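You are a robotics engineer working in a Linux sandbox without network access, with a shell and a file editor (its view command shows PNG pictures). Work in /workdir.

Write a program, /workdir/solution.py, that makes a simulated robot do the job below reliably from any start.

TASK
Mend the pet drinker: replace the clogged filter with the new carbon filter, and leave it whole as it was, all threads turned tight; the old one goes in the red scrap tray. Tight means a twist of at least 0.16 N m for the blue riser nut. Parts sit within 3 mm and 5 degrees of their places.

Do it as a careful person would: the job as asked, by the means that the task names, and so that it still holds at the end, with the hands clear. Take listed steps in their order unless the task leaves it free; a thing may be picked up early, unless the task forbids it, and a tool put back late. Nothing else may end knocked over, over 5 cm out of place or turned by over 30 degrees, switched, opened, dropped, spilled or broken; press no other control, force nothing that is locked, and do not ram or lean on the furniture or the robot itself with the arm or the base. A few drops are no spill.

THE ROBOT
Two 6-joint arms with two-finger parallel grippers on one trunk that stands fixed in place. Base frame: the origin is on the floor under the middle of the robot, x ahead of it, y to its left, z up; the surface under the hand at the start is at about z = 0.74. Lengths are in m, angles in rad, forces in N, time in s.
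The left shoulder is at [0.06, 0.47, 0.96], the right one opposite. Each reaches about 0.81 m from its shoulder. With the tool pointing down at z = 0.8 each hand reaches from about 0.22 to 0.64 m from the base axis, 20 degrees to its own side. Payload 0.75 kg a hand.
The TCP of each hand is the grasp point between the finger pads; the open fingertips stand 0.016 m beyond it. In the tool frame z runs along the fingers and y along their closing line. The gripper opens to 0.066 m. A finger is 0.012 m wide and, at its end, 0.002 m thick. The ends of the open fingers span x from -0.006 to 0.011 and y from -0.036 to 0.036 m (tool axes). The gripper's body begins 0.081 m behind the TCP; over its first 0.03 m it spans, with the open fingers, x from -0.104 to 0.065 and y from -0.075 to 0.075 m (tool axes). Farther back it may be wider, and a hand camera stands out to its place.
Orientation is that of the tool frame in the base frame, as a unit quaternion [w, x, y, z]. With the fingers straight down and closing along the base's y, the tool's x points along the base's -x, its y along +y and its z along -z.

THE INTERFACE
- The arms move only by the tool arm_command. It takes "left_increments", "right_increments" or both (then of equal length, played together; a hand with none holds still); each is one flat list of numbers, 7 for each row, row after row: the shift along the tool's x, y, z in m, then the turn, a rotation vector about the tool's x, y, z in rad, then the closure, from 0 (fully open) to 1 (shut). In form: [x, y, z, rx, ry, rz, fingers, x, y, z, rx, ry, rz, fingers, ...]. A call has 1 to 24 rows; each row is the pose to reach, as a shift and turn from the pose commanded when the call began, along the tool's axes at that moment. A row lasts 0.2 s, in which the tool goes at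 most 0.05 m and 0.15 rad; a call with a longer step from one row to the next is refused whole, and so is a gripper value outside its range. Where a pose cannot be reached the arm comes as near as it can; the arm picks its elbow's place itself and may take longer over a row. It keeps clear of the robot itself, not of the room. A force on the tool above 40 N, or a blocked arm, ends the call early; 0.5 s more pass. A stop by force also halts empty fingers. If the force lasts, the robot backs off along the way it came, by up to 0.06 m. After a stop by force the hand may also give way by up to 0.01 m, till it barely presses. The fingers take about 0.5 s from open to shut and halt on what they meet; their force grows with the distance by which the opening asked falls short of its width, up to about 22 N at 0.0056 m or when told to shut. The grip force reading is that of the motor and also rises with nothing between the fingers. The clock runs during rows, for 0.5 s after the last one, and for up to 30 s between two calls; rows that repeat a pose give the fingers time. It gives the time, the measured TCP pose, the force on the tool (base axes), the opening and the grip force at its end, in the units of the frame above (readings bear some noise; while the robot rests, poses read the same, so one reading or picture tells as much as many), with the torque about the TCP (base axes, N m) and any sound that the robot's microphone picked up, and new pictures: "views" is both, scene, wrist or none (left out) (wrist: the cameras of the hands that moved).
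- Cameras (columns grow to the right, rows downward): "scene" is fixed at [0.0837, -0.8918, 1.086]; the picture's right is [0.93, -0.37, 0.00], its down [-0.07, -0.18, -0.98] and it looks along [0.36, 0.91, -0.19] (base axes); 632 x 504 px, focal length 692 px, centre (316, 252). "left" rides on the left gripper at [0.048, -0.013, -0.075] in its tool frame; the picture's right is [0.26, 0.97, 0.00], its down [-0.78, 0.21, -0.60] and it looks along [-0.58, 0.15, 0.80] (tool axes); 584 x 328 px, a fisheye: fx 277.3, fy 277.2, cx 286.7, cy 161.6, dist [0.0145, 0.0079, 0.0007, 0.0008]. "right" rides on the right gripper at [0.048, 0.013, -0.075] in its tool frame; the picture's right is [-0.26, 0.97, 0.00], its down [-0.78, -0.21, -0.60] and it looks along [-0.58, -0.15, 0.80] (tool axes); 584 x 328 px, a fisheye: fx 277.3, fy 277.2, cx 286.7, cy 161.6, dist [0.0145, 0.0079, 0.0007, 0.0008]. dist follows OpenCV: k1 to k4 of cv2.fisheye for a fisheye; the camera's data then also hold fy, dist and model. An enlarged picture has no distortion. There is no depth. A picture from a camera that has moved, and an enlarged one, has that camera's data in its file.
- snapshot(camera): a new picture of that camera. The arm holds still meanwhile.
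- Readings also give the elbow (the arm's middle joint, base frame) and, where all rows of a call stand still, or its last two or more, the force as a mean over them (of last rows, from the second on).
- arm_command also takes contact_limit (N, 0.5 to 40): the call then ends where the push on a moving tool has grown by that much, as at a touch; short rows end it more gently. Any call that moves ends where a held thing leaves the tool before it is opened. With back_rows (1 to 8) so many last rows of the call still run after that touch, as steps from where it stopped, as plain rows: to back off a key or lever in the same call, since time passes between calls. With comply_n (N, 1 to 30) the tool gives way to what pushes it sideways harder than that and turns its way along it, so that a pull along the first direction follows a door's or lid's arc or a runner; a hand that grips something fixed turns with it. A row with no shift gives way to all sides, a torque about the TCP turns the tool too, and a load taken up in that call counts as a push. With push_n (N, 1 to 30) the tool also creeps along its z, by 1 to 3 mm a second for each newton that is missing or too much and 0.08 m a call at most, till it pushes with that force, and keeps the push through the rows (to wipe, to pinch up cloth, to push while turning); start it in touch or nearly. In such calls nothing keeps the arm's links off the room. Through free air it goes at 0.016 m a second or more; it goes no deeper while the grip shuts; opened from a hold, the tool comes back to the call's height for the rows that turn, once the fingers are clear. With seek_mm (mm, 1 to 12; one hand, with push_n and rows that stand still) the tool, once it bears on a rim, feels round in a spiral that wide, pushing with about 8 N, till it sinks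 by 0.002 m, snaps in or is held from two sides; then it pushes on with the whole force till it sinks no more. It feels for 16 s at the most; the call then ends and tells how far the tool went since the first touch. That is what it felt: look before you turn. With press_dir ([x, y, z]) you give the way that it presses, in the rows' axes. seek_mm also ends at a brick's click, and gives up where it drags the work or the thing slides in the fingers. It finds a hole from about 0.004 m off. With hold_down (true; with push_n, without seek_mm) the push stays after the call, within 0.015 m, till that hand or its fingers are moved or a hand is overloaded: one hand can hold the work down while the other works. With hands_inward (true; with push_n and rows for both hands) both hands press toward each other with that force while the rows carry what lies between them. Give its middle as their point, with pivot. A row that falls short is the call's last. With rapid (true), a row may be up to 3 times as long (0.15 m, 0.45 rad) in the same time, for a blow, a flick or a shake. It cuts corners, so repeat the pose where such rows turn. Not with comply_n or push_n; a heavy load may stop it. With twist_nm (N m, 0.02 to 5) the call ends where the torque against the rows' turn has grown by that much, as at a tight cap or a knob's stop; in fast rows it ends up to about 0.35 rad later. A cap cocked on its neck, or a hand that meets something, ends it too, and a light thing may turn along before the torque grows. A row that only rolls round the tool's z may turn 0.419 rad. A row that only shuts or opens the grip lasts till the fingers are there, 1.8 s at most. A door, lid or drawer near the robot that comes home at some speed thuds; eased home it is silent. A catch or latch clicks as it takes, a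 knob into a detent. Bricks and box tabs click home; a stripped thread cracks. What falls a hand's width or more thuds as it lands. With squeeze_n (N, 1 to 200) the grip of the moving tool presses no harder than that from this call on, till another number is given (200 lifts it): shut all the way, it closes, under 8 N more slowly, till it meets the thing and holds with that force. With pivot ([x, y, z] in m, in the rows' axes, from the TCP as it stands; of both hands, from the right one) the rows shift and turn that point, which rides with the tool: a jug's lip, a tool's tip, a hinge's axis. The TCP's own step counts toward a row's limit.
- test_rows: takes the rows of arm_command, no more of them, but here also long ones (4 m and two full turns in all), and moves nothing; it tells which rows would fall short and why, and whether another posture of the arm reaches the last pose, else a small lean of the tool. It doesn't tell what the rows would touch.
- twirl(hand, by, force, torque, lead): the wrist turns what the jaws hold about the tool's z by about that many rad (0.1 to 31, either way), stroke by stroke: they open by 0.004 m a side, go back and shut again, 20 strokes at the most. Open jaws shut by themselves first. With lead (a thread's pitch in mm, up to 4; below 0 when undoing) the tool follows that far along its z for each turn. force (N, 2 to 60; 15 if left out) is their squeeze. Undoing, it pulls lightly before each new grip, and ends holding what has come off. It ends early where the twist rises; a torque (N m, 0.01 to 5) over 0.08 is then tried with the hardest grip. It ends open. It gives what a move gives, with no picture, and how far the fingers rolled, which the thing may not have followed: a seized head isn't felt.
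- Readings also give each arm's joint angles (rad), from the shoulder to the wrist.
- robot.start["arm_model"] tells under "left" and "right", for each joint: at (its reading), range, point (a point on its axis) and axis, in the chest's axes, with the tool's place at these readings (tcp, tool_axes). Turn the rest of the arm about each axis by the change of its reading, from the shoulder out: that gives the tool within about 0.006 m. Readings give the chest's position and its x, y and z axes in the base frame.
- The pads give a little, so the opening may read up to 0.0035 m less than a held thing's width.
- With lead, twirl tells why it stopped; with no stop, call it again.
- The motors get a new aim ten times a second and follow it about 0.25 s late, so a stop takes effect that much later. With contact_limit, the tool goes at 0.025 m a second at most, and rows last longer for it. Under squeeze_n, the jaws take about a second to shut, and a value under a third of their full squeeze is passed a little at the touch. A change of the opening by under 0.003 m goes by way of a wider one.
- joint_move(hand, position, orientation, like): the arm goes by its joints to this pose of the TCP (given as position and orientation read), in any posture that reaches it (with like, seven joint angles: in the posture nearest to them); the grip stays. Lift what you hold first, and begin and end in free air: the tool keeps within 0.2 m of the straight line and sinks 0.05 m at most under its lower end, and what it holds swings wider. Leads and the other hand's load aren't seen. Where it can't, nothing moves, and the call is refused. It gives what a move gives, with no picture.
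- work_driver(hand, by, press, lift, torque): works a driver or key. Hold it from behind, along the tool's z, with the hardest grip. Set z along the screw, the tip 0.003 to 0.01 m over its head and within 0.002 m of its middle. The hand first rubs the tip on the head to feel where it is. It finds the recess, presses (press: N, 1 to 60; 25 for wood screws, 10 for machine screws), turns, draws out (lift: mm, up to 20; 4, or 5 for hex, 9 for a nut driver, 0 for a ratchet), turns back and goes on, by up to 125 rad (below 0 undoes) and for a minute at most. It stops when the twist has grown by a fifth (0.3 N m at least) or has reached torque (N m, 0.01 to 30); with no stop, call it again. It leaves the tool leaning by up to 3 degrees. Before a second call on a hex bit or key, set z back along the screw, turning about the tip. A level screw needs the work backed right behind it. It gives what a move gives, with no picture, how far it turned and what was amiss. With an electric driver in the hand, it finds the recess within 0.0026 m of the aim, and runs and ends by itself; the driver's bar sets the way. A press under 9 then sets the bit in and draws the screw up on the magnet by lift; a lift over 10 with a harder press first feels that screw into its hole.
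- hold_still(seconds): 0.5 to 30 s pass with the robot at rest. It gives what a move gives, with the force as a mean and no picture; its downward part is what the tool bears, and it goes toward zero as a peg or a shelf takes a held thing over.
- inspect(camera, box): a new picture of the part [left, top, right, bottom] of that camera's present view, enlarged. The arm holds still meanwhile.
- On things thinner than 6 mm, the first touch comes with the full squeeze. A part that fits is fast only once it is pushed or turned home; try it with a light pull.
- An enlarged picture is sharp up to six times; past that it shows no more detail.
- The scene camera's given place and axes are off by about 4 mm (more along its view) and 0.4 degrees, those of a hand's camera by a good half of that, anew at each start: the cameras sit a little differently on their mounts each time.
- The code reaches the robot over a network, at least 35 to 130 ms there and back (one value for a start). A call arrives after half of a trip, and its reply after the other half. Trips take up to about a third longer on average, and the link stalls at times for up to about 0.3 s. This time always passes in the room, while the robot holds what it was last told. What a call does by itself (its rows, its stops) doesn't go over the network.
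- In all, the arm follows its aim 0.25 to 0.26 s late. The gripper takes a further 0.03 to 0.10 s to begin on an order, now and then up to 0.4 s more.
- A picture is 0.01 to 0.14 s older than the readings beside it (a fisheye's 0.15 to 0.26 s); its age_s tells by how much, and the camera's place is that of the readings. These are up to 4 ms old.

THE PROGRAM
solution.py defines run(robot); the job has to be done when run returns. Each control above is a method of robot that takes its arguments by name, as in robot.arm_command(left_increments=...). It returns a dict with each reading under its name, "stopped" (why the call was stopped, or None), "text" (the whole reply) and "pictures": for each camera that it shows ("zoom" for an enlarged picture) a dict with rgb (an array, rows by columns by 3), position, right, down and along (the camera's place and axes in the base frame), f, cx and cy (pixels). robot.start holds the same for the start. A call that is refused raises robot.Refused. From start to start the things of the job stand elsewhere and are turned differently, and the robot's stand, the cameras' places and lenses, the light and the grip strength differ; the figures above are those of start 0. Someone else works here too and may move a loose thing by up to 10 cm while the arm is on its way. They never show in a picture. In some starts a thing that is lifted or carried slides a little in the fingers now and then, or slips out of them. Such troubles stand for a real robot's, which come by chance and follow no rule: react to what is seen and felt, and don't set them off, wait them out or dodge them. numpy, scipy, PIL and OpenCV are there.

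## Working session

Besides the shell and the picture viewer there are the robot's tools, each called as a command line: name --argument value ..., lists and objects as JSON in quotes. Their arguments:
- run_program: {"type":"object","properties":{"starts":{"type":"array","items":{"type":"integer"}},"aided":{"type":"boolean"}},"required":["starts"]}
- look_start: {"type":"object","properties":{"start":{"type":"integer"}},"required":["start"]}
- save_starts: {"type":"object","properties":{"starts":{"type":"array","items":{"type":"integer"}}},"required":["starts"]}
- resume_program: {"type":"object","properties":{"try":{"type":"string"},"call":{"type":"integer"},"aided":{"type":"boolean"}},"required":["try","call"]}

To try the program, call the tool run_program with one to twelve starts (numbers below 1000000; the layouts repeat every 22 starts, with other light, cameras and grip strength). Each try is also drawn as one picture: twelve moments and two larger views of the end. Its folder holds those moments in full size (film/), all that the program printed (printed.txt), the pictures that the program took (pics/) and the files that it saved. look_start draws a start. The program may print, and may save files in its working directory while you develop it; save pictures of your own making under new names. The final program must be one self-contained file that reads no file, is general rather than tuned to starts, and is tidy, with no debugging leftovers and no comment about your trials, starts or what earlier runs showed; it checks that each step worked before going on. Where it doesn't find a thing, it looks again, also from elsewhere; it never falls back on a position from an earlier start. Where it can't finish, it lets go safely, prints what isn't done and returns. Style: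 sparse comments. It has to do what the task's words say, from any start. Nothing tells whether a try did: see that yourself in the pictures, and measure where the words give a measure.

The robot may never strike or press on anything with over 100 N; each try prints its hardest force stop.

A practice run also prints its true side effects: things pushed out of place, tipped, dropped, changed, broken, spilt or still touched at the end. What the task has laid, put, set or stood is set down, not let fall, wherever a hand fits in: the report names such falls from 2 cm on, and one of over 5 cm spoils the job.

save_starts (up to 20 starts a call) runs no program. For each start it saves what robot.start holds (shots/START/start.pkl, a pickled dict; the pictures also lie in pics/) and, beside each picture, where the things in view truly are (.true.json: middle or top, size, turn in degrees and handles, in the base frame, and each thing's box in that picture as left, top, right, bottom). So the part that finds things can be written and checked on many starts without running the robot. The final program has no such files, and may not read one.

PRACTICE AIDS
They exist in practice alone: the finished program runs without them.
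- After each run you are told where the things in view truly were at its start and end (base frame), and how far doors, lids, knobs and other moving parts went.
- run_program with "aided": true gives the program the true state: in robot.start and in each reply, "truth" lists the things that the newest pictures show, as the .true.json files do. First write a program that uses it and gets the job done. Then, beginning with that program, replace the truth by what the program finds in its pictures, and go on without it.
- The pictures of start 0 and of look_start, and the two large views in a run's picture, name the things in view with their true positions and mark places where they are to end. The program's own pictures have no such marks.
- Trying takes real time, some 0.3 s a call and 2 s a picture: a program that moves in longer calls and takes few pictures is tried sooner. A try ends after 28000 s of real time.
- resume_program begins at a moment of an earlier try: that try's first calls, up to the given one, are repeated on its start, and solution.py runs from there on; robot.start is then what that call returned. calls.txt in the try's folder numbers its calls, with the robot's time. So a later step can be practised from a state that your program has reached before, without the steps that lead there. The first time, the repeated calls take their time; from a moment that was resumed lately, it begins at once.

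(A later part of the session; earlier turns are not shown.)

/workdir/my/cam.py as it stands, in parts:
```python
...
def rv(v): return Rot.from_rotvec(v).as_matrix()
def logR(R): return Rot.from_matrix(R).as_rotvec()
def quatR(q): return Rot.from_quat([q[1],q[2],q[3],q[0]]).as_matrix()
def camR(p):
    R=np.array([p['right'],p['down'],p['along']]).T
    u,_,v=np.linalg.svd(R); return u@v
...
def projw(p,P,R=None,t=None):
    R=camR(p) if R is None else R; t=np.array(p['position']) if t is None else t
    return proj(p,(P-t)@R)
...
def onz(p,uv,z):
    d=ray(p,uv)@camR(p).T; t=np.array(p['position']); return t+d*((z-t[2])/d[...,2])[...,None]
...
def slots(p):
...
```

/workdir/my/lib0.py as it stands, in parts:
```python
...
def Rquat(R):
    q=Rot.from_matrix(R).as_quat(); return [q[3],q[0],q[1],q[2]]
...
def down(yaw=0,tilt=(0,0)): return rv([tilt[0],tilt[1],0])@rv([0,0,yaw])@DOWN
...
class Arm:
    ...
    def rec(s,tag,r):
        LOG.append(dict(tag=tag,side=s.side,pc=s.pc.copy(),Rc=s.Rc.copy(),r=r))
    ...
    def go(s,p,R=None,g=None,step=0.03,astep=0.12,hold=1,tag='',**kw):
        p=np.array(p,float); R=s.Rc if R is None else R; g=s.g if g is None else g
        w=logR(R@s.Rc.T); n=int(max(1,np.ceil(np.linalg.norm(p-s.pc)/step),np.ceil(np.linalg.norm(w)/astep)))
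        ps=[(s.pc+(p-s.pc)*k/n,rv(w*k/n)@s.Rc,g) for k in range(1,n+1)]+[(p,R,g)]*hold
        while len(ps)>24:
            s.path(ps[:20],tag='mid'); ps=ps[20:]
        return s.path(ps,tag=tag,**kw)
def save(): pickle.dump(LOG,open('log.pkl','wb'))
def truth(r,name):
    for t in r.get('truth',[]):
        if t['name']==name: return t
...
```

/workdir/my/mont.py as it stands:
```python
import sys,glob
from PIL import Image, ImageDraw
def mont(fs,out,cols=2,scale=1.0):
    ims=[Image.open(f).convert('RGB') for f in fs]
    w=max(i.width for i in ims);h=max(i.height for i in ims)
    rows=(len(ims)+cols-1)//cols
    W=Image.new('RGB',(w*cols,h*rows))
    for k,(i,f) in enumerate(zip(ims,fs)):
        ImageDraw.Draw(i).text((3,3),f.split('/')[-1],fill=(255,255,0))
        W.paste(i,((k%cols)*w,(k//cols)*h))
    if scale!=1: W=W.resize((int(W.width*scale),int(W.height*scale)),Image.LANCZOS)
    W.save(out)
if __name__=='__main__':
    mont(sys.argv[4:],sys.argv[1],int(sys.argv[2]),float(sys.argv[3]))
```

```bash
cd /workdir/my; cat > a2.py <<'EOF'
from cam import *
import sys
RS,ZS=.066,.846
def ringfit(p,c,ycap=None):
    S=slots(p); R0=camR(p); t0=np.array(p['position'])
    a=np.radians(np.arange(24)*15.); M=np.c_[RS*np.cos(a),RS*np.sin(a),np.full(24,ZS)]+c
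    # cap for the first shift
    h=cv2.cvtColor(p['rgb'],cv2.COLOR_RGB2HSV); m=((h[...,0]>7)&(h[...,0]<22)&(h[...,1]>150)&(h[...,2]>170)).astype(np.uint8)
    n,lab,st,ce=cv2.connectedComponentsWithStats(m); i=1+np.argmax(st[1:,4])
    sh=onz(p,ce[i],.898)-c; sh[2]=0
    from scipy.spatial import cKDTree
    T=cKDTree(S); best=None
    rng=np.random.default_rng(0)
    for k in range(60):
        w=rng.normal(0,.04,3)*(k>0); cap=c+[0,0,.898]
        x=np.r_[w,rv(w)@(t0-sh-cap)+cap-t0+rng.normal(0,.003,3)*(k>0)]
        for tol in (8,5,3,1.5):
            tol*=p['f']/277
            uv=projw(p,M,rv(x[:3])@R0,t0+x[3:]); d,j=T.query(uv); ok=d<tol
            if ok.sum()<6: break
            r=least_squares(lambda x:np.r_[(projw(p,M[ok],rv(x[:3])@R0,t0+x[3:])-S[j[ok]]).ravel(),x[:3]*.5],x); x=r.x
        else:
            sc=ok.sum()-np.linalg.norm(x[:3])*3
            if best is None or sc>best[0]: best=(sc,x,ok.sum(),np.sqrt(np.mean(r.fun**2)),M[ok],S[j[ok]])
    return best
if __name__=='__main__':
    LOG=pickle.load(open(sys.argv[1],'rb'))
    c=np.array([t for t in LOG[0]['r']['truth'] if t['name']=='pet drinker tank'][0]['centre']); c[2]=0
    for l in LOG:
        for k,p in l['r'].get('pictures',{}).items():
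            if k not in('left','zoom'): continue
            b=ringfit(p,c)
            if b is None: print('none'); continue
            x=b[1]; tcp=np.array(l['r']['left_position']); t0=np.array(p['position'])
            tt=rv(x[:3])@(tcp-t0)+t0+x[3:]
            print(k[:4],b[2],'%.2f'%b[3],'rot',np.degrees(x[:3]).round(2),'cam',(x[3:]*1e3).round(1),'tcp',((tt-tcp)*1e3).round(1),'q',np.array(l['r']['left_joint angles']))
EOF
python3 a2.py ../runs/005_start0/log.pkl
```

```text
left 19 0.09 rot [ 1.75 -1.95 -2.42] cam [ 2.5 -2.1 -4.4] tcp [ 5.6 -1.9 -2.3] q [1.059 0.33  0.    1.093 0.002 1.742 1.056]
left 20 0.09 rot [ 2.02 -1.91 -2.64] cam [ 1.1 -1.5 -3.8] tcp [ 4.1 -1.1 -1.8] q [0.915 0.414 0.    1.107 0.007 1.611 0.92 ]
left 16 0.09 rot [ 1.9  -1.75 -2.69] cam [ 0.  -1.  -3.6] tcp [ 2.9 -0.8 -1.7] q [0.848 0.651 0.    0.86  0.009 1.634 0.852]
left 16 0.07 rot [ 1.92 -1.75 -2.69] cam [-0.5 -1.3 -3.5] tcp [ 2.3 -1.1 -1.6] q [0.848 0.806 0.    0.693 0.007 1.646 0.85 ]
left 16 0.06 rot [ 2.05 -1.72 -2.66] cam [-2.1 -2.  -3.3] tcp [ 2.1 -0.6 -1. ] q [0.848 0.826 0.    0.66  0.003 1.656 1.641]
left 16 0.08 rot [ 1.98 -1.58 -2.64] cam [-3.6 -2.8 -2.7] tcp [ 0.7  0.4 -1.4] q [0.848 0.827 0.    0.668 0.009 1.651 2.438]
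left 16 0.09 rot [ 1.87 -1.8  -2.61] cam [ 1.  -2.8 -2. ] tcp [ 2.2 -2.3 -1.5] q [0.848 0.827 0.    0.665 0.005 1.66  0.051]
left 16 0.06 rot [ 2.06 -1.77 -2.72] cam [-0.4 -1.8 -3.4] tcp [ 2.5 -1.4 -1.5] q [0.848 0.827 0.    0.672 0.007 1.653 0.841]
left 17 0.10 rot [ 2.02 -1.46 -3.29] cam [ 3.5 -3.6 -0.5] tcp [ 3.8 -3.2 -0.5] q [ 0.784  0.365  0.     1.426  0.005  1.365 -0.112]
left 20 0.17 rot [ 2.15 -1.2  -3.62] cam [ 4.9 -4.5  0.6] tcp [ 3.8 -3.1 -0.5] q [ 0.599  0.154  0.     1.731  0.009  1.267 -0.7  ]
left 7 0.12 rot [ 0.58 -2.39 -2.48] cam [-6.7  2.3 -7.7] tcp [-5.7  2.4 -7.6] q [ 0.354  0.009  0.     1.916  0.014  1.227 -1.154]
none
left 12 0.21 rot [ 1.97 -1.7  -3.39] cam [ 2.6 -1.4 -3.2] tcp [ 5.5 -1.7 -1.4] q [0.969 0.316 0.    1.477 0.003 1.349 0.965]
left 17 0.07 rot [ 1.61 -1.88 -3.01] cam [ 0.   0.3 -4. ] tcp [ 4.   0.3 -1.8] q [1.059 0.571 0.    1.061 0.002 1.511 1.461]
left 16 0.08 rot [ 1.87 -1.95 -2.54] cam [-0.9 -0.9 -3.3] tcp [ 2.2 -0.6 -1.2] q [0.846 0.806 0.    0.689 0.005 1.646 0.852]Traceback (most recent call last):
  File "/workdir/my/a2.py", line 34, in <module>
    x=b[1]; tcp=np.array(l['r']['left_position']); t0=np.array(p['position'])
                         ~~~~~~^^^^^^^^^^^^^^^^^
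KeyError: 'left_position'
```

```bash
cd /workdir/my; cat > kin.py <<'EOF'
from cam import *
J6=[0,1,3,4,5,6]
class Kin:
    def __init__(s,m):
        s.at=np.array(m['at'])[J6]; s.pt=np.array(m['point'])[J6]+[0,0,.96]; s.ax=np.array(m['axis'])[J6]
        s.ax/=np.linalg.norm(s.ax,axis=1)[:,None]
        s.p0=np.array(m['tcp'])+[0,0,.96]; u,_,v=np.linalg.svd(np.array(m['tool_axes']).T); s.R0=u@v
    def fk(s,q):
        R=np.eye(3); t=np.zeros(3); A=[];P=[]
        for i in range(6):
            A.append(R@s.ax[i]); P.append(R@s.pt[i]+t)
            Ri=rv(s.ax[i]*(q[i]-s.at[i])); t=t+R@(s.pt[i]-Ri@s.pt[i]); R=R@Ri
        p=R@s.p0+t; A=np.array(A); P=np.array(P)
        return p,R@s.R0,np.r_[np.cross(A,p-P).T,A.T]
    def ik(s,p,R,q):
        q=q.copy()
        for _ in range(30):
            a,b,J=s.fk(q); e=np.r_[p-a,logR(R@b.T)]
            q+=np.linalg.solve(J,e)
            if abs(e).max()<1e-7: break
        return q
EOF
cat > a3.py <<'EOF'
from kin import *
import sys
LOG=pickle.load(open(sys.argv[1],'rb'))
K=Kin(LOG[0]['r']['arm_model']['left']); last=None
for l in LOG:
    r=l['r']
    if 'left_position' not in r: continue
    q=np.array(r['left_joint angles'])[J6]; p,R,J=K.fk(q)
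    qm=K.ik(np.array(r['left_position']),quatR(r['left_orientation']),q)
    qc=K.ik(l['pc'],l['Rc'],q)
    if last is None: last=q
    F=np.r_[r['left_ft_force'],r['left_ft_torque']]
    print(l['tag'][:4],'fk',((p-r['left_position'])*1e3).round(1),'dq',((q-last)*1e3).round(0).astype(int),'qc-q',((qc-q)*1e3).round(0).astype(int),'tau',(J.T@F).round(2)); last=q
EOF
python3 a3.py ../runs/005_start0/log.pkl
```

```text
star fk [-0.   0.2 -0.6] dq [0 0 0 0 0 0] qc-q [ 1 -1 -1 -1 -1 -1] tau [-0.03  0.15  0.05 -0.03 -0.04 -0.03]
pic fk [ 0.1  0.3 -0.1] dq [-144   84   14    5 -131 -136] qc-q [ 1  6 11 -6 -6 -5] tau [-0.5  -0.73 -0.4  -0.19  0.08  0.07]
pic fk [ 0.5  0.3 -0.1] dq [ -67  237 -247    2   23  -68] qc-q [  1   7 -10  -8   0  -3] tau [-0.01  0.73  1.47 -0.04  1.06  0.02]
pic fk [0.4 0.4 0.5] dq [   0  155 -167   -2   12   -2] qc-q [ -2   8 -11  -6  -1  -5] tau [-0.02  1.41  2.12  0.01  1.6  -0.01]
pic fk [0.4 0.6 0.2] dq [  0  20 -33  -4  10 791] qc-q [ -2 -12  23  -2 -12   4] tau [ 0.46 -0.37  0.09  0.17  0.34 -0.04]
pic fk [ 0.2  0.2 -0.1] dq [  0   1   8   6  -5 797] qc-q [ -2 -13  16  -8  -8   7] tau [ 0.16 -0.28 -0.95  0.07 -0.94 -0.06]
pic fk [ 0.1 -0.2 -0.2] dq [    0     0    -3    -4     9 -2387] qc-q [ -2 -12  17  -5 -14  -6] tau [0.47 0.76 1.28 0.21 1.02 0.08]
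pic fk [ 0.  -0.5  0. ] dq [  0   0   7   2  -7 790] qc-q [ -2 -13  10  -6  -8   4] tau [0.75 1.03 1.29 0.25 0.84 0.01]
pic fk [ 0.2  0.2 -0.4] dq [ -64 -462  754   -2 -288 -953] qc-q [ -2 -19   8  -5  -3  -7] tau [ 0.15  0.11 -1.25  0.07 -0.97  0.01]
pic fk [0.1 0.  0.2] dq [-185 -211  305    4  -98 -588] qc-q [ -1 -14   1  -9   3  -3] tau [ 0.19 -0.09 -0.97  0.11 -0.59  0.04]
pic fk [ 0.1 -0.2 -0.2] dq [-245 -145  185    5  -40 -454] qc-q [ -1 -13   0 -15   3   7] tau [ 0.24 -0.1  -0.93  0.11 -0.52  0.01]
pic fk [ 0.1 -0.3 -0.2] dq [ 236  197  -61    0 -147  433] qc-q [  8   9 -12 -14   4  18] tau [-0.48  0.15  1.08 -0.26  0.68 -0.03]
pic fk [-0.1  0.1 -0.1] dq [ 379  110 -378  -11  269 1686] qc-q [  5   9 -11  -2   2   8] tau [-0.    0.22  1.05 -0.    0.65 -0.03]
pic fk [0.2 0.1 0.6] dq [  90  255 -416   -1  162  496] qc-q [ 3  6 -4 -1 -4  0] tau [-0.13  0.8   1.35 -0.03  0.8  -0.04]
pic fk [ 0.  -0.2  0.8] dq [-213  235 -372    3  135 -609] qc-q [ 0  8 -7 -4 -1 -7] tau [0.28 0.47 1.53 0.12 1.48 0.06]
shut fk [-0.   0.1 -0.3] dq [ 0  9 -8 -2  0 -2] qc-q [ 0 -1  1 -2 -1 -5] tau [-0.56 -0.84 -0.79 -0.16 -0.39  0.01]
step fk [ 0.4 -0.   0.2] dq [ 0  0  5  0 -4  0] qc-q [  3 -10  13  -2  -5  -2] tau [-0.22 -0.81 -1.16 -0.01 -0.83 -0.01]
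step fk [0.6 0.2 0.4] dq [ 0  0 17  0 -7  2] qc-q [  6 -18  13  -2  -5  -1] tau [-0.28 -0.34 -1.22 -0.07 -1.2  -0.01]
step fk [0.4 0.3 0.6] dq [ 2 -2 14  0 -5  1] qc-q [  6 -25  15  -2  -8   0] tau [-0.01 -0.88 -1.82 -0.03 -1.52  0.05]
step fk [0.1 0.3 0.1] dq [  2  -7  18   0 -10   0] qc-q [  7 -26  12  -2  -5   3] tau [-0.32 -0.56 -1.77 -0.12 -1.63 -0.02]
step fk [ 0.3  0.4 -0.4] dq [ 3 -7 14  0 -7  0] qc-q [  7 -27  13  -2  -4   6] tau [ 0.36 -0.02 -1.51  0.15 -1.66 -0.02]
step fk [ 0.2 -0.4  0.2] dq [ 2 -8 12  0 -6  2] qc-q [  7 -27  15  -2  -5   7] tau [-0.98 -0.42 -1.63 -0.35 -1.52 -0.03]
step fk [-0.1  0.  -0.3] dq [0 0 0 0 4 0] qc-q [  5 -19   1  -2  -2   4] tau [ 0.09  0.64  0.2   0.07 -0.17 -0.  ]
step fk [-0.4  0.6 -0.9] dq [  0   0 -12   0   7   0] qc-q [  2 -11  -2  -2  -3   1] tau [ 0.11  1.06  1.01  0.03  0.46 -0.01]
step fk [ 0.1 -0.3  0.3] dq [  0  -2 -21   2  10   0] qc-q [-1 -1  4 -4 -6 -2] tau [0.38 1.13 1.51 0.11 1.   0.02]
step fk [ 0.1 -0.  -0.4] dq [  0   9 -19   0  11   0] qc-q [-3 -1  7 -4 -9 -4] tau [-0.08  0.44  1.39 -0.06  1.31  0.04]
step fk [-0.5 -0.4 -0. ] dq [ -3   8 -14   2   5  -5] qc-q [-3 -1  4 -6 -7 -2] tau [0.43 0.83 1.64 0.11 1.37 0.04]
step fk [-0.7 -0.3  0. ] dq [  0   6 -11   0   5   0] qc-q [-6  2 -2 -6 -4 -5] tau [-0.1   0.85  1.64 -0.03  1.38  0.06]
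step fk [-0.7 -0.3 -0.1] dq [  0  12 -24   0  13   0] qc-q [-3  1  3 -6 -8 -2] tau [ 0.22  0.61  1.38  0.01  1.24 -0.01]
step fk [ 0.1  0.2 -0.6] dq [ -2  14 -23   0  10   0] qc-q [ 1 -2  5 -6 -8  0] tau [-0.12  0.81  1.53 -0.04  1.34  0.06]
step fk [0.4 0.  0.4] dq [  0  14 -30   0  12   0] qc-q [  3  -4  13  -6 -10   2] tau [0.17 0.78 1.58 0.05 1.44 0.03]
step fk [-0.5 -0.4  0.2] dq [  2  10 -19   0  11   0] qc-q [  4  -2   9  -6 -10   5] tau [ 0.72  0.73  1.48  0.26  1.38 -0.04]
step fk [-0.5 -0.7  1.1] dq [  0  12 -26   0  12   2] qc-q [  6  -1  10  -6 -10   5] tau [-0.05  0.4   0.75 -0.01  0.71 -0.01]
step fk [ 0.3 -0.1  0.1] dq [  0  21 -35   0  16   3] qc-q [  8  -8  19  -6 -14   4] tau [ 0.13  0.8   1.28  0.    1.14 -0.05]
step fk [ 0.3 -0.1 -0.5] dq [ 0  2 12  0 -9  0] qc-q [  6 -24  33  -6 -17   2] tau [ 0.24 -0.36 -0.83  0.07 -0.83 -0.05]
step fk [ 0.2  0.2 -0.3] dq [  0   0  28   0 -12   0] qc-q [  4 -37  30  -6 -17   0] tau [-0.29 -0.17 -1.38 -0.1  -1.65 -0.  ]
step fk [ 0.4  0.1 -0.3] dq [  0 -12  23   0 -13   0] qc-q [  1 -37  30  -6 -15  -3] tau [ 0.23 -0.55 -1.55  0.07 -1.6   0.06]
step fk [ 0.1  0.1 -0.2] dq [  0 -16  30   0 -13  -2] qc-q [ -1 -33  22  -6 -12  -3] tau [-0.26 -0.08 -1.53 -0.09 -1.84  0.06]
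step fk [ 0.1  0.1 -0.3] dq [  0 -10  19   0  -9  -1] qc-q [ -3 -34  24  -6 -13  -4] tau [-0.7  -0.56 -1.78 -0.23 -1.8   0.11]
step fk [-0.2  0.  -0.3] dq [ -2 -13  24   0 -11  -4] qc-q [ -4 -32  19  -6 -11  -3] tau [ 0.1  -0.72 -1.8  -0.01 -1.69  0.06]
step fk [-0.1 -0.4 -0.2] dq [ 0 -1  0  0  2  0] qc-q [ -4 -29  11  -6  -5  -3] tau [ 0.09  0.56 -0.56  0.01 -1.04  0.04]
step fk [-0.3 -0.6  0.8] dq [ 0 -2 -9  0 12  0] qc-q [ -4 -26  11  -6  -9  -3] tau [0.47 0.53 0.3  0.13 0.01 0.01]
step fk [0.7 0.1 0.1] dq [ -2   0 -13   0   9   0] qc-q [ -2 -25  15  -6 -11  -3] tau [0.2  0.66 0.64 0.08 0.33 0.07]
step fk [ 0.5  0.1 -0. ] dq [ 0  0 -4  0  5  0] qc-q [ -2 -23   9  -6  -8  -3] tau [-0.4   0.53  0.47 -0.15  0.2   0.05]
step fk [ 0.3  0.2 -0.3] dq [  0   0 -10   0  11   0] qc-q [ -2 -22   9  -6 -10  -3] tau [0.02 0.85 0.71 0.01 0.32 0.04]
step fk [-0.1  0.4  0.2] dq [ 0 -2 -9  0  8 -2] qc-q [ -2 -18   8  -6 -10  -1] tau [-0.03  1.01  0.95 -0.05  0.5   0.01]
step fk [ 0.4 -0.1  0.5] dq [ 0  0 -2  0 -5  0] qc-q [ -2 -20  20  -6 -13  -1] tau [ 0.32 -0.25 -0.59  0.12 -0.54  0.05]
step fk [-0.1  0.   0.4] dq [ 0  0  7  0 -7  0] qc-q [ -2 -21  23  -6 -15  -1] tau [-0.06 -1.22 -1.65 -0.05 -1.22  0.03]
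step fk [-0.2  0.1  0.5] dq [ 0  0  0  0 -3  0] qc-q [ -2 -23  33  -6 -20  -1] tau [ 0.39 -0.64 -0.95  0.13 -0.72  0.02]
step fk [ 0.2 -0.1  0.7] dq [  0   0  19   0 -14   0] qc-q [ -2 -24  23  -6 -13  -1] tau [ 0.3  -0.54 -1.42  0.1  -1.36 -0.  ]
step fk [-0.1  0.1  0.3] dq [ 0  0  6  0 -7  0] qc-q [ -2 -25  26  -6 -14  -1] tau [-0.08 -0.63 -1.41 -0.07 -1.28  0.03]
step fk [-0.3  0.1  0.2] dq [ 0  0 12  0 -7  0] qc-q [ -2 -27  22  -6 -15  -1] tau [-0.36 -0.3  -1.11 -0.12 -1.12  0.07]
```

```bash
cd /workdir; cat > my/e2.py <<'EOF'
def run(robot):
    L=Arm(robot,'left'); L.rec('start',robot.start)
    c=np.array(truth(robot.start,'pet drinker tank')['centre']); c[2]=0
    def hold(t):
        L.r=robot.hold_still(seconds=t); L.rec('hold',L.r)
    def jm(p,R):
        L.r=robot.joint_move(hand='left',position=list(p),orientation=Rquat(R)); L.pc=np.array(p); L.Rc=R; L.rec('jm',L.r); print(L.r['text'][:0],L.r['time'])
    for d in [(0,0,.96),(0,0,.935),(0,0,.96),(-.05,.2,.9),(-.05,.2,.8),(-.05,.2,.9)]:
        L.go(c+d,down(0),tag='go'); hold(.5); hold(1); hold(3)
    jm(c+(0,0,.96),down(0)); hold(1)
    for k in range(8): L.go(L.pc+[0,0,-.003],tag='down')
    for k in range(8): L.go(L.pc+[0,0,.003],tag='up')
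    jm(c+(-.05,.2,.9),down(0)); hold(1)
    for k in range(8): L.go(L.pc+[0,0,-.003],tag='down')
    for k in range(8): L.go(L.pc+[0,0,.003],tag='up')
    save()
EOF
cat my/lib0.py my/e2.py > solution.py
```

```text
(no output)
```

run_program --starts '[0]' --aided true

```text
start 0: the program ran to its end; ended at 84 s after 60 calls; force stops 0; side effects: none; picture: runs/006_start0/film.png
truly, at the start (base frame, m): carbon filter middle [0.281, -0.16, 0.76], turned 135.0 degrees; steel hair sieve middle [0.43, 0.052, 0.832], turned -90.0 degrees; white drinking dish middle [0.43, 0.052, 0.851], turned -90.0 degrees; green leaf spout middle [0.43, 0.052, 0.88], turned -90.0 degrees; blue riser nut middle [0.43, 0.052, 0.866], turned -90.0 degrees; orange spout cap middle [0.43, 0.052, 0.896], turned -90.0 degrees; drinker scrap top [0.475, -0.258, 0.753], turned -90.0 degrees; pet drinker tank middle [0.43, 0.052, 0.822], turned -90.0 degrees; grey drinker board middle [0.4, 0.052, 0.744], turned -90.0 degrees; red scrap tray middle [0.475, -0.258, 0.764], turned -90.0 degrees
truly, at the end (base frame, m): carbon filter middle [0.281, -0.16, 0.76], turned 135.0 degrees; steel hair sieve middle [0.43, 0.052, 0.832], turned -90.0 degrees; white drinking dish middle [0.43, 0.052, 0.851], turned -90.0 degrees; green leaf spout middle [0.43, 0.052, 0.88], turned -90.0 degrees; blue riser nut middle [0.43, 0.052, 0.866], turned -90.0 degrees; orange spout cap middle [0.43, 0.052, 0.896], turned -90.0 degrees; drinker scrap top [0.475, -0.258, 0.753], turned -90.0 degrees; pet drinker tank middle [0.43, 0.052, 0.822], turned -90.0 degrees; grey drinker board middle [0.4, 0.052, 0.744], turned -90.0 degrees; pet drinker leaflet middle [0.69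, 0.052, 0.873], turned -90.0 degrees; red scrap tray middle [0.475, -0.258, 0.764], turned -90.0 degrees
 48.4
 67.3
```

```bash
cd /workdir/my; sed -i "s/print(l\['tag'\]\[:4\],'fk',((p-r\['left_position'\])\*1e3).round(1)/print(l['tag'][:4],r['time'],'e',((r['left_position']-l['pc'])*1e3).round(1)/; s/,'tau',(J.T@F).round(2))/)/" a3.py; python3 a3.py $(ls -d ../runs/*start0 | tail -1)/log.pkl
```

```text
star 0.0 e [0. 0. 0.] dq [0 0 0 0 0 0] qc-q [ 1 -1 -1 -1 -1 -1]
go 2.2 e [-1.3 -1.3  1.7] dq [-211  508 -510    3  -16 -210] qc-q [ -2 -12  27  -4 -20  -1]
hold 3.2 e [-1.2 -1.4  1.8] dq [ 0  0 -2  0  2  0] qc-q [ -2 -12  29  -4 -22  -1]
hold 4.8 e [-1.1 -1.5  1.8] dq [-2  2  0  0  0  0] qc-q [  0 -14  29  -4 -22  -1]
hold 8.3 e [-0.9 -1.5  1.8] dq [ 0  0 -2  0  0  0] qc-q [  0 -14  31  -4 -22  -1]
go 9.3 e [ -0.7  -1.3 -11.6] dq [   0   -2  130    0 -114    0] qc-q [  0 -27  14  -4  -5  -1]
hold 10.3 e [ -0.7  -1.3 -11.4] dq [0 0 1 0 0 0] qc-q [  0 -27  13  -4  -5  -1]
hold 11.8 e [ -0.7  -1.2 -11.2] dq [0 0 0 0 0 0] qc-q [  0 -27  13  -4  -5  -1]
hold 15.4 e [ -0.8  -1.1 -10.7] dq [ 0 -2  0  0  0  0] qc-q [  0 -25  13  -4  -5  -1]
go 16.3 e [-1.4 -0.2 -4.9] dq [  0  -3 -96   0  93   0] qc-q [ 0 -7 -4 -4 -1 -1]
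hold 17.4 e [-1.5 -0.3 -4.3] dq [ 0  0 -3  0  2  0] qc-q [ 0 -7 -1 -4 -3 -1]
hold 18.9 e [-1.4 -0.3 -4. ] dq [0 0 0 0 0 0] qc-q [ 0 -7 -1 -4 -3 -1]
hold 22.4 e [-1.1 -0.5 -3.4] dq [ 0  0 -2  0  0  0] qc-q [ 0 -7  1 -4 -3 -1]
go 24.8 e [-0.7 -2.9 -3.7] dq [-246 -604 1229    5 -625 -253] qc-q [ -2 -14   5  -9   0   4]
hold 25.8 e [-1.  -2.6 -3.9] dq [ 0 -2  2  0 -2  0] qc-q [ -2 -12   3  -9   2   4]
hold 27.4 e [-1.1 -2.5 -3.8] dq [0 0 1 0 0 0] qc-q [ -2 -12   2  -9   2   4]
hold 30.9 e [-1.4 -2.2 -3.4] dq [ 0 -2  0  0  0 -1] qc-q [ -2 -10   2  -9   2   5]
go 32.5 e [ 1.  -4.   5.4] dq [   0  175   96    4 -290   -2] qc-q [ -2  11   5 -13  -3   6]
hold 33.5 e [ 0.8 -3.9  5.2] dq [0 0 0 0 0 0] qc-q [ -2  11   5 -13  -3   6]
hold 35.1 e [ 0.7 -3.8  5. ] dq [0 0 2 0 0 0] qc-q [ -2  11   3 -13  -3   6]
hold 38.6 e [ 0.2 -3.3  4.5] dq [ 0  1  0  0 -1  0] qc-q [ -2  10   3 -13  -2   6]
go 40.2 e [-4.2 -0.7 -7.1] dq [  -1 -172  -87    0  289    0] qc-q [ -1 -14  -9 -13   4   7]
hold 41.2 e [-4.  -0.8 -6.8] dq [ 0  0 -2  0  0  0] qc-q [ -1 -14  -7 -13   4   7]
hold 42.8 e [-3.6 -0.8 -6.4] dq [ 0 -2  0  0  0  0] qc-q [ -1 -12  -7 -13   4   7]
hold 46.3 e [-3.  -1.1 -5.6] dq [ 0  0 -2  0  2  0] qc-q [ -1 -12  -5 -13   2   7]
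jm 48.4 e [ -0.9   3.  -10.5] dq [  244   606 -1216   -12   620   251] qc-q [  3  -7 -22  -1   4   4]
hold 49.9 e [ -0.9   2.8 -10.4] dq [ 0  1 -2  0  0  0] qc-q [  3  -8 -20  -1   4   4]
down 50.9 e [ 0.2  1.5 -7.7] dq [ 0  0  0  0 -7  0] qc-q [  3 -11  -4  -1  -2   4]
down 51.8 e [ 0.6  1.1 -7.1] dq [  0   0   7   0 -11   0] qc-q [  3 -14   4  -1  -4   4]
down 52.8 e [ -0.2   1.9 -12.9] dq [  0   2  28   0 -17   0] qc-q [  3 -18  -9  -1   1   4]
down 53.7 e [ -0.2   1.8 -13. ] dq [  0   0  10   0 -11   0] qc-q [  3 -20  -6  -1   1   4]
down 54.7 e [ -0.4   2.2 -15.5] dq [  2   0  20   0 -14   0] qc-q [  1 -22 -13  -1   3   4]
down 55.7 e [ -1.    2.5 -18.4] dq [  0   0  17   0 -15   0] qc-q [  1 -23 -17  -1   7   4]
down 56.6 e [ -0.6   1.9 -15.3] dq [ 0  0  0  0 -4  0] qc-q [  1 -24  -5  -1   0   4]
down 57.7 e [ -0.7   2.3 -16.9] dq [  0   0  16   0 -14   0] qc-q [  1 -25  -9  -1   3   4]
up 58.6 e [ -1.8   3.2 -18.9] dq [ 0  0 -2  0 11  0] qc-q [  1 -24 -19  -1   3   4]
up 59.6 e [ -1.5   3.  -18.1] dq [  0   0 -12   0  10   0] qc-q [  1 -23 -19  -1   4   4]
up 60.5 e [ -1.8   3.3 -18.4] dq [ 0  0 -9  0 11  0] qc-q [  1 -22 -23  -1   4   4]
up 61.5 e [ -1.1   2.4 -14.3] dq [  0  -2 -23   0  15   0] qc-q [  1 -18 -13  -1   1   4]
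up 62.4 e [ -1.2   2.4 -13.6] dq [  0   0 -12   0  11   0] qc-q [  1 -16 -14  -1   1   4]
up 63.4 e [ -1.4   2.5 -13.8] dq [ 0  0 -9  0  9  0] qc-q [  1 -14 -20  -1   4   4]
up 64.3 e [ -1.1   2.3 -11.1] dq [  0   0 -19   0  15   0] qc-q [  1 -11 -16  -1   2   4]
up 65.2 e [ -1.3   2.4 -11.2] dq [  0   0 -10   0   9   0] qc-q [  1  -8 -22  -1   6   4]
jm 67.3 e [ -3.2  -1.2 -10.5] dq [-241 -591 1211    0 -614 -237] qc-q [ -6 -28   0  -1  -2  -7]
hold 68.9 e [ -3.4  -0.1 -11. ] dq [ 0 -2  4  0 -2 -2] qc-q [ -6 -26  -4  -1   0  -5]
down 69.8 e [-3.  -0.4 -8.9] dq [-2  0  1  0 -7 -2] qc-q [ -4 -21   0  -1  -3  -3]
down 70.8 e [-3.1 -0.4 -7.1] dq [  0   0   7   0 -11   0] qc-q [ -4 -16  -3  -1  -1  -3]
down 71.7 e [-2.5 -0.8 -5.1] dq [  0   0   4   0 -10   0] qc-q [ -4 -11  -2  -1   0  -3]
down 72.6 e [-2.6 -0.3 -3.8] dq [  0   0   7   0 -11   0] qc-q [-4 -7 -5 -1  2 -3]
down 73.6 e [-2.7 -0.4 -2.5] dq [ 0  2  3  0 -7  0] qc-q [-4 -4 -4 -1  0 -3]
down 74.5 e [-2.3 -0.7 -2.7] dq [  0   7   4   0 -10   0] qc-q [-4 -6 -4 -1  1 -3]
down 75.5 e [-2.1 -0.7 -2.5] dq [ 0  5  1  0 -7  0] qc-q [-4 -5 -1 -1 -1 -3]
down 76.4 e [-2.1 -0.7 -2.2] dq [ 0  5  4  0 -9  0] qc-q [-4 -5 -1 -1 -1 -3]
up 77.3 e [-2.6 -0.1 -5.6] dq [0 0 2 0 4 0] qc-q [ -4 -10  -7  -1   4  -3]
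up 78.3 e [-4.2  0.9 -8.3] dq [0 0 0 0 9 0] qc-q [ -4 -16 -11  -1   4  -3]
up 79.2 e [ -5.8   1.9 -11.3] dq [ 0  0 -2  0  8  0] qc-q [ -4 -21 -13  -1   5  -3]
up 80.2 e [ -6.8   2.9 -13.7] dq [ 0 -2  0  0 11  0] qc-q [ -4 -24 -17  -1   3  -3]
up 81.1 e [ -6.3   2.4 -14.4] dq [ 0 -1 -5  0  8  0] qc-q [ -4 -27 -16  -1   4  -3]
up 82.0 e [ -6.3   2.4 -14.5] dq [ 0 -6 -5  0  9  0] qc-q [ -4 -26 -16  -1   4  -3]
up 83.0 e [ -6.6   2.8 -14.5] dq [-2 -5 -2  0  9  0] qc-q [ -2 -26 -18  -1   4  -3]
up 83.9 e [ -6.2   2.8 -14.6] dq [ 0 -3 -5  0 10  0] qc-q [ -2 -28 -18  -1   4  -3]
```

```bash
cd /workdir/my; cat > a4.py <<'EOF'
from cam import *
from PIL import Image
W=Image.new('RGB',(4*480,4*300))
for s in range(22):
    st=pickle.load(open(f'../shots/{s}/start.pkl','rb'))
    out=[]
    for side in('left','right'):
        p=st['pictures'][side]; R=quatR(st[side+'_orientation'])
        out.append(((R.T@(p['position']-np.array(st[side+'_position'])))*1e3).round(1)); out.append((R.T@p['along']).round(3)); out.append((p['f'],p['cx'],p['cy'],p['rgb'].shape[:2]))
    if s<10: print(s,*out)
    if s<16:
        im=Image.fromarray(st['pictures']['left']['rgb']).crop((130,30,450,230)).resize((480,300),Image.BICUBIC); W.paste(im,((s%4)*480,(s//4)*300))
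W.save('a.png')
EOF
python3 a4.py
```

```text
0 [ 47.9 -11.9 -75.6] [-0.576  0.154  0.803] (277.3, 286.7, 161.6, (328, 584)) [ 47.4  12.7 -74.5] [-0.577 -0.152  0.802] (277.3, 286.7, 161.6, (328, 584))
1 [ 47.9 -12.  -75.3] [-0.578  0.153  0.802] (277.3, 286.7, 161.6, (328, 584)) [ 47.5  12.9 -74.4] [-0.576 -0.152  0.803] (277.3, 286.7, 161.6, (328, 584))
2 [ 48.6 -13.5 -75.4] [-0.578  0.154  0.802] (277.3, 286.7, 161.6, (328, 584)) [ 48.5  12.6 -74. ] [-0.579 -0.152  0.801] (277.3, 286.7, 161.6, (328, 584))
3 [ 47.  -12.7 -75.4] [-0.578  0.153  0.802] (277.3, 286.7, 161.6, (328, 584)) [ 47.5  12.2 -74.2] [-0.576 -0.153  0.803] (277.3, 286.7, 161.6, (328, 584))
4 [ 48.5 -13.  -75.6] [-0.574  0.153  0.804] (277.3, 286.7, 161.6, (328, 584)) [ 48.4  12.9 -74.2] [-0.576 -0.152  0.803] (277.3, 286.7, 161.6, (328, 584))
5 [ 48.5 -12.9 -75.3] [-0.575  0.153  0.803] (277.3, 286.7, 161.6, (328, 584)) [ 48.   12.9 -74.6] [-0.576 -0.152  0.803] (277.3, 286.7, 161.6, (328, 584))
6 [ 46.8 -11.9 -75.4] [-0.576  0.152  0.803] (277.3, 286.7, 161.6, (328, 584)) [ 46.9  12.2 -74.6] [-0.576 -0.153  0.803] (277.3, 286.7, 161.6, (328, 584))
7 [ 47.1 -11.6 -75.1] [-0.575  0.152  0.804] (277.3, 286.7, 161.6, (328, 584)) [ 47.   12.9 -74.4] [-0.575 -0.152  0.804] (277.3, 286.7, 161.6, (328, 584))
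8 [ 48.  -11.6 -75.6] [-0.576  0.152  0.803] (277.3, 286.7, 161.6, (328, 584)) [ 47.3  13.  -74. ] [-0.576 -0.154  0.803] (277.3, 286.7, 161.6, (328, 584))
9 [ 47.3 -11.7 -75.5] [-0.578  0.153  0.802] (277.3, 286.7, 161.6, (328, 584)) [ 46.9  12.9 -74.1] [-0.578 -0.152  0.802] (277.3, 286.7, 161.6, (328, 584))
```

View /workdir/my/a.png

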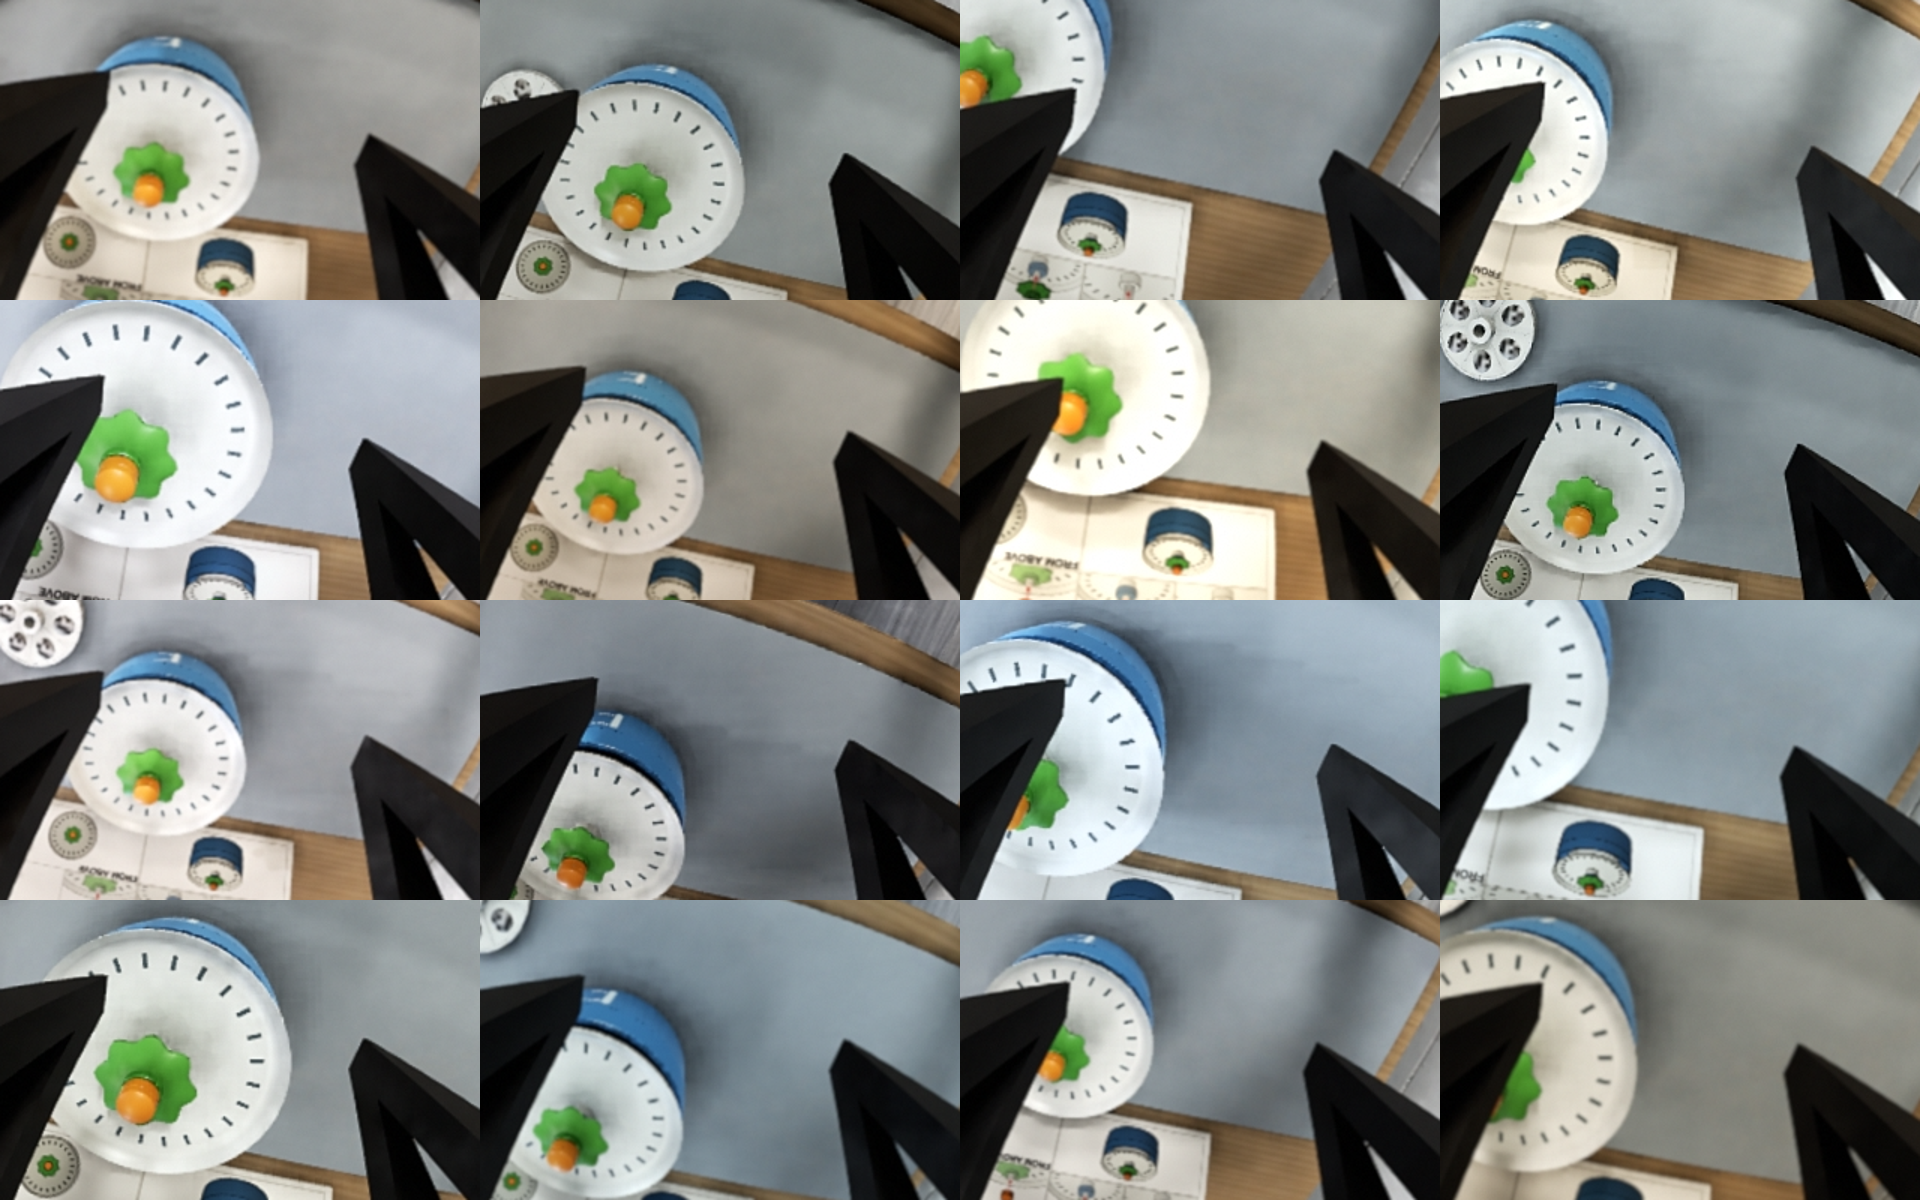

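```bash
cd /workdir; cat > my/e3.py <<'EOF'
def run(robot):
    L=Arm(robot,'left'); L.rec('start',robot.start); Rr=Arm(robot,'right')
    c=np.array(truth(robot.start,'pet drinker tank')['centre']); c[2]=0
    def zoom(A,box,tag,cam=None):
        r=robot.inspect(camera=cam or A.side,box=box); r.update({k:v for k,v in A.r.items() if k not in r and k!='pictures'}); A.rec(tag,r)
    B=[146,-20,426,260]; B=[150,0,430,240]
    for yaw in (0,1.5,-1.5,0):
        L.go(c+(0,0,.945),down(yaw),astep=.14,hold=2); zoom(L,B,'roll')
    for g in (.3,.6):
        L.go(L.pc,g=g,hold=3); zoom(L,B,'g')
    p=robot.start['pictures']['scene']; X=L.p-p['position']; u=p['cx']+p['f']*(X@p['right'])/(X@p['along']); v=p['cy']+p['f']*(X@p['down'])/(X@p['along'])
    zoom(L,[u-50,v-50,u+50,v+50],'scene','scene')
    L.go(c+(-.05,.25,.85+.1),g=0,step=.045); L.go(c+(-.05,.25,.85),step=.045); zoom(L,B,'board')
    f=np.array(truth(robot.start,'carbon filter')['centre'])
    for yaw in (0,1.5,-1.5):
        Rr.go(f+(0,0,.09),down(yaw),astep=.14,hold=2); zoom(Rr,B,'roll')
    save()
EOF
cat my/lib0.py my/e3.py > solution.py
```

```text
(no output)
```

run_program --starts '[0,6,5,17]' --aided true

```text
start 0: the program ran to its end; ended at 32 s after 22 calls; force stops 0; side effects: none; picture: runs/007_start0/film.png
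truly, at the start (base frame, m): carbon filter middle [0.281, -0.16, 0.76], turned 135.0 degrees; steel hair sieve middle [0.43, 0.052, 0.832], turned -90.0 degrees; white drinking dish middle [0.43, 0.052, 0.851], turned -90.0 degrees; green leaf spout middle [0.43, 0.052, 0.88], turned -90.0 degrees; blue riser nut middle [0.43, 0.052, 0.866], turned -90.0 degrees; orange spout cap middle [0.43, 0.052, 0.896], turned -90.0 degrees; drinker scrap top [0.475, -0.258, 0.753], turned -90.0 degrees; pet drinker tank middle [0.43, 0.052, 0.822], turned -90.0 degrees; grey drinker board middle [0.4, 0.052, 0.744], turned -90.0 degrees; red scrap tray middle [0.475, -0.258, 0.764], turned -90.0 degrees
truly, at the end (base frame, m): carbon filter middle [0.281, -0.16, 0.76], turned 135.0 degrees; steel hair sieve middle [0.43, 0.052, 0.832], turned -90.0 degrees; white drinking dish middle [0.43, 0.052, 0.851], turned -90.0 degrees; green leaf spout middle [0.43, 0.052, 0.88], turned -90.0 degrees; blue riser nut middle [0.43, 0.052, 0.866], turned -90.0 degrees; orange spout cap middle [0.43, 0.052, 0.896], turned -90.0 degrees; drinker scrap top [0.475, -0.258, 0.753], turned -90.0 degrees; red scrap tray middle [0.475, -0.258, 0.764], turned -90.0 degrees; grey drinker board middle [0.4, 0.052, 0.744], turned -90.0 degrees; pet drinker tank middle [0.43, 0.052, 0.822], turned -90.0 degrees; pet drinker leaflet middle [0.69, 0.052, 0.873], turned -90.0 degrees

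start 6: the program ran to its end; ended at 32 s after 22 calls; force stops 0; side effects: none; picture: runs/007_start6/film.png
truly, at the start (base frame, m): carbon filter middle [0.275, -0.083, 0.76], turned -14.0 degrees; steel hair sieve middle [0.43, 0.152, 0.832], turned -90.0 degrees; white drinking dish middle [0.43, 0.152, 0.851], turned -90.0 degrees; green leaf spout middle [0.43, 0.152, 0.88], turned -90.0 degrees; blue riser nut middle [0.43, 0.152, 0.866], turned -90.0 degrees; orange spout cap middle [0.43, 0.152, 0.896], turned -90.0 degrees; clogged filter middle [0.43, 0.152, 0.818], turned -90.0 degrees; drinker scrap top [0.475, -0.158, 0.753], turned -90.0 degrees; pet drinker tank middle [0.43, 0.152, 0.822], turned -90.0 degrees; red scrap tray middle [0.475, -0.158, 0.764], turned -90.0 degrees; grey drinker board middle [0.4, 0.152, 0.744], turned -90.0 degrees; pet drinker leaflet middle [0.69, 0.152, 0.873], turned -90.0 degrees
truly, at the end (base frame, m): carbon filter middle [0.275, -0.083, 0.76], turned -14.0 degrees; white drinking dish middle [0.43, 0.152, 0.851], turned -90.0 degrees; green leaf spout middle [0.43, 0.152, 0.88], turned -90.0 degrees; orange spout cap middle [0.43, 0.152, 0.896], turned -90.0 degrees; drinker scrap top [0.475, -0.158, 0.753], turned -90.0 degrees; red scrap tray middle [0.475, -0.158, 0.764], turned -90.0 degrees; pet drinker tank middle [0.43, 0.152, 0.822], turned -90.0 degrees; grey drinker board middle [0.4, 0.152, 0.744], turned -90.0 degrees; pet drinker leaflet middle [0.69, 0.152, 0.873], turned -90.0 degrees

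start 5: the program ran to its end; ended at 33 s after 22 calls; force stops 0; side effects: none; picture: runs/007_start5/film.png
truly, at the start (base frame, m): carbon filter middle [0.32, -0.105, 0.76], turned -101.0 degrees; steel hair sieve middle [0.48, 0.152, 0.832], turned -90.0 degrees; white drinking dish middle [0.48, 0.152, 0.851], turned -90.0 degrees; green leaf spout middle [0.48, 0.152, 0.88], turned -90.0 degrees; blue riser nut middle [0.48, 0.152, 0.866], turned -90.0 degrees; orange spout cap middle [0.48, 0.152, 0.896], turned -90.0 degrees; clogged filter middle [0.48, 0.152, 0.818], turned -90.0 degrees; drinker scrap top [0.525, -0.158, 0.753], turned -90.0 degrees; red scrap tray middle [0.525, -0.158, 0.764], turned -90.0 degrees; pet drinker tank middle [0.48, 0.152, 0.822], turned -90.0 degrees; grey drinker board middle [0.45, 0.152, 0.744], turned -90.0 degrees
truly, at the end (base frame, m): carbon filter middle [0.32, -0.105, 0.76], turned -101.0 degrees; steel hair sieve middle [0.48, 0.152, 0.832], turned -90.0 degrees; white drinking dish middle [0.48, 0.152, 0.851], turned -90.0 degrees; green leaf spout middle [0.48, 0.152, 0.88], turned -90.0 degrees; blue riser nut middle [0.48, 0.152, 0.866], turned -90.0 degrees; orange spout cap middle [0.48, 0.152, 0.896], turned -90.0 degrees; drinker scrap top [0.525, -0.158, 0.753], turned -90.0 degrees; red scrap tray middle [0.525, -0.158, 0.764], turned -90.0 degrees; pet drinker tank middle [0.48, 0.152, 0.822], turned -90.0 degrees; grey drinker board middle [0.45, 0.152, 0.744], turned -90.0 degrees; pet drinker leaflet middle [0.74, 0.152, 0.873], turned -90.0 degrees; white baking board middle [0.505, 0.152, 0.556], turned -90.0 degrees; dark biscuit roof middle [0.59, -0.063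, 0.566], turned -90.0 degrees

start 17: the program ran to its end; ended at 34 s after 22 calls; force stops 0; side effects: none; picture: runs/007_start17/film.png
truly, at the start (base frame, m): carbon filter middle [0.353, -0.102, 0.76], turned 69.0 degrees; steel hair sieve middle [0.48, 0.102, 0.832], turned -90.0 degrees; white drinking dish middle [0.48, 0.102, 0.851], turned -90.0 degrees; green leaf spout middle [0.48, 0.102, 0.88], turned -90.0 degrees; orange spout cap middle [0.48, 0.102, 0.896], turned -90.0 degrees; clogged filter middle [0.48, 0.102, 0.818], turned -90.0 degrees; drinker scrap top [0.525, -0.208, 0.753], turned -90.0 degrees; red scrap tray middle [0.525, -0.208, 0.764], turned -90.0 degrees; pet drinker tank middle [0.48, 0.102, 0.822], turned -90.0 degrees; grey drinker board middle [0.45, 0.102, 0.744], turned -90.0 degrees
truly, at the end (base frame, m): carbon filter middle [0.353, -0.102, 0.76], turned 69.0 degrees; steel hair sieve middle [0.48, 0.102, 0.832], turned -90.0 degrees; white drinking dish middle [0.48, 0.102, 0.851], turned -90.0 degrees; green leaf spout middle [0.48, 0.102, 0.88], turned -90.0 degrees; orange spout cap middle [0.48, 0.102, 0.896], turned -90.0 degrees; clogged filter middle [0.48, 0.102, 0.818], turned -90.0 degrees; drinker scrap top [0.525, -0.208, 0.753], turned -90.0 degrees; red scrap tray middle [0.525, -0.208, 0.764], turned -90.0 degrees; pet drinker tank middle [0.48, 0.102, 0.822], turned -90.0 degrees; grey drinker board middle [0.45, 0.102, 0.744], turned -90.0 degrees; pet drinker leaflet middle [0.74, 0.102, 0.873], turned -90.0 degrees
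```

```bash
cd /workdir; ls runs; d=$(ls -d runs/*start0 | tail -1); python3 my/mont.py my/a.png 4 .8 $(ls $d/pics/*zoom.png)
```

```text
003_start1
004_start0
005_start0
006_start0
007_start0
007_start17
007_start5
007_start6
```

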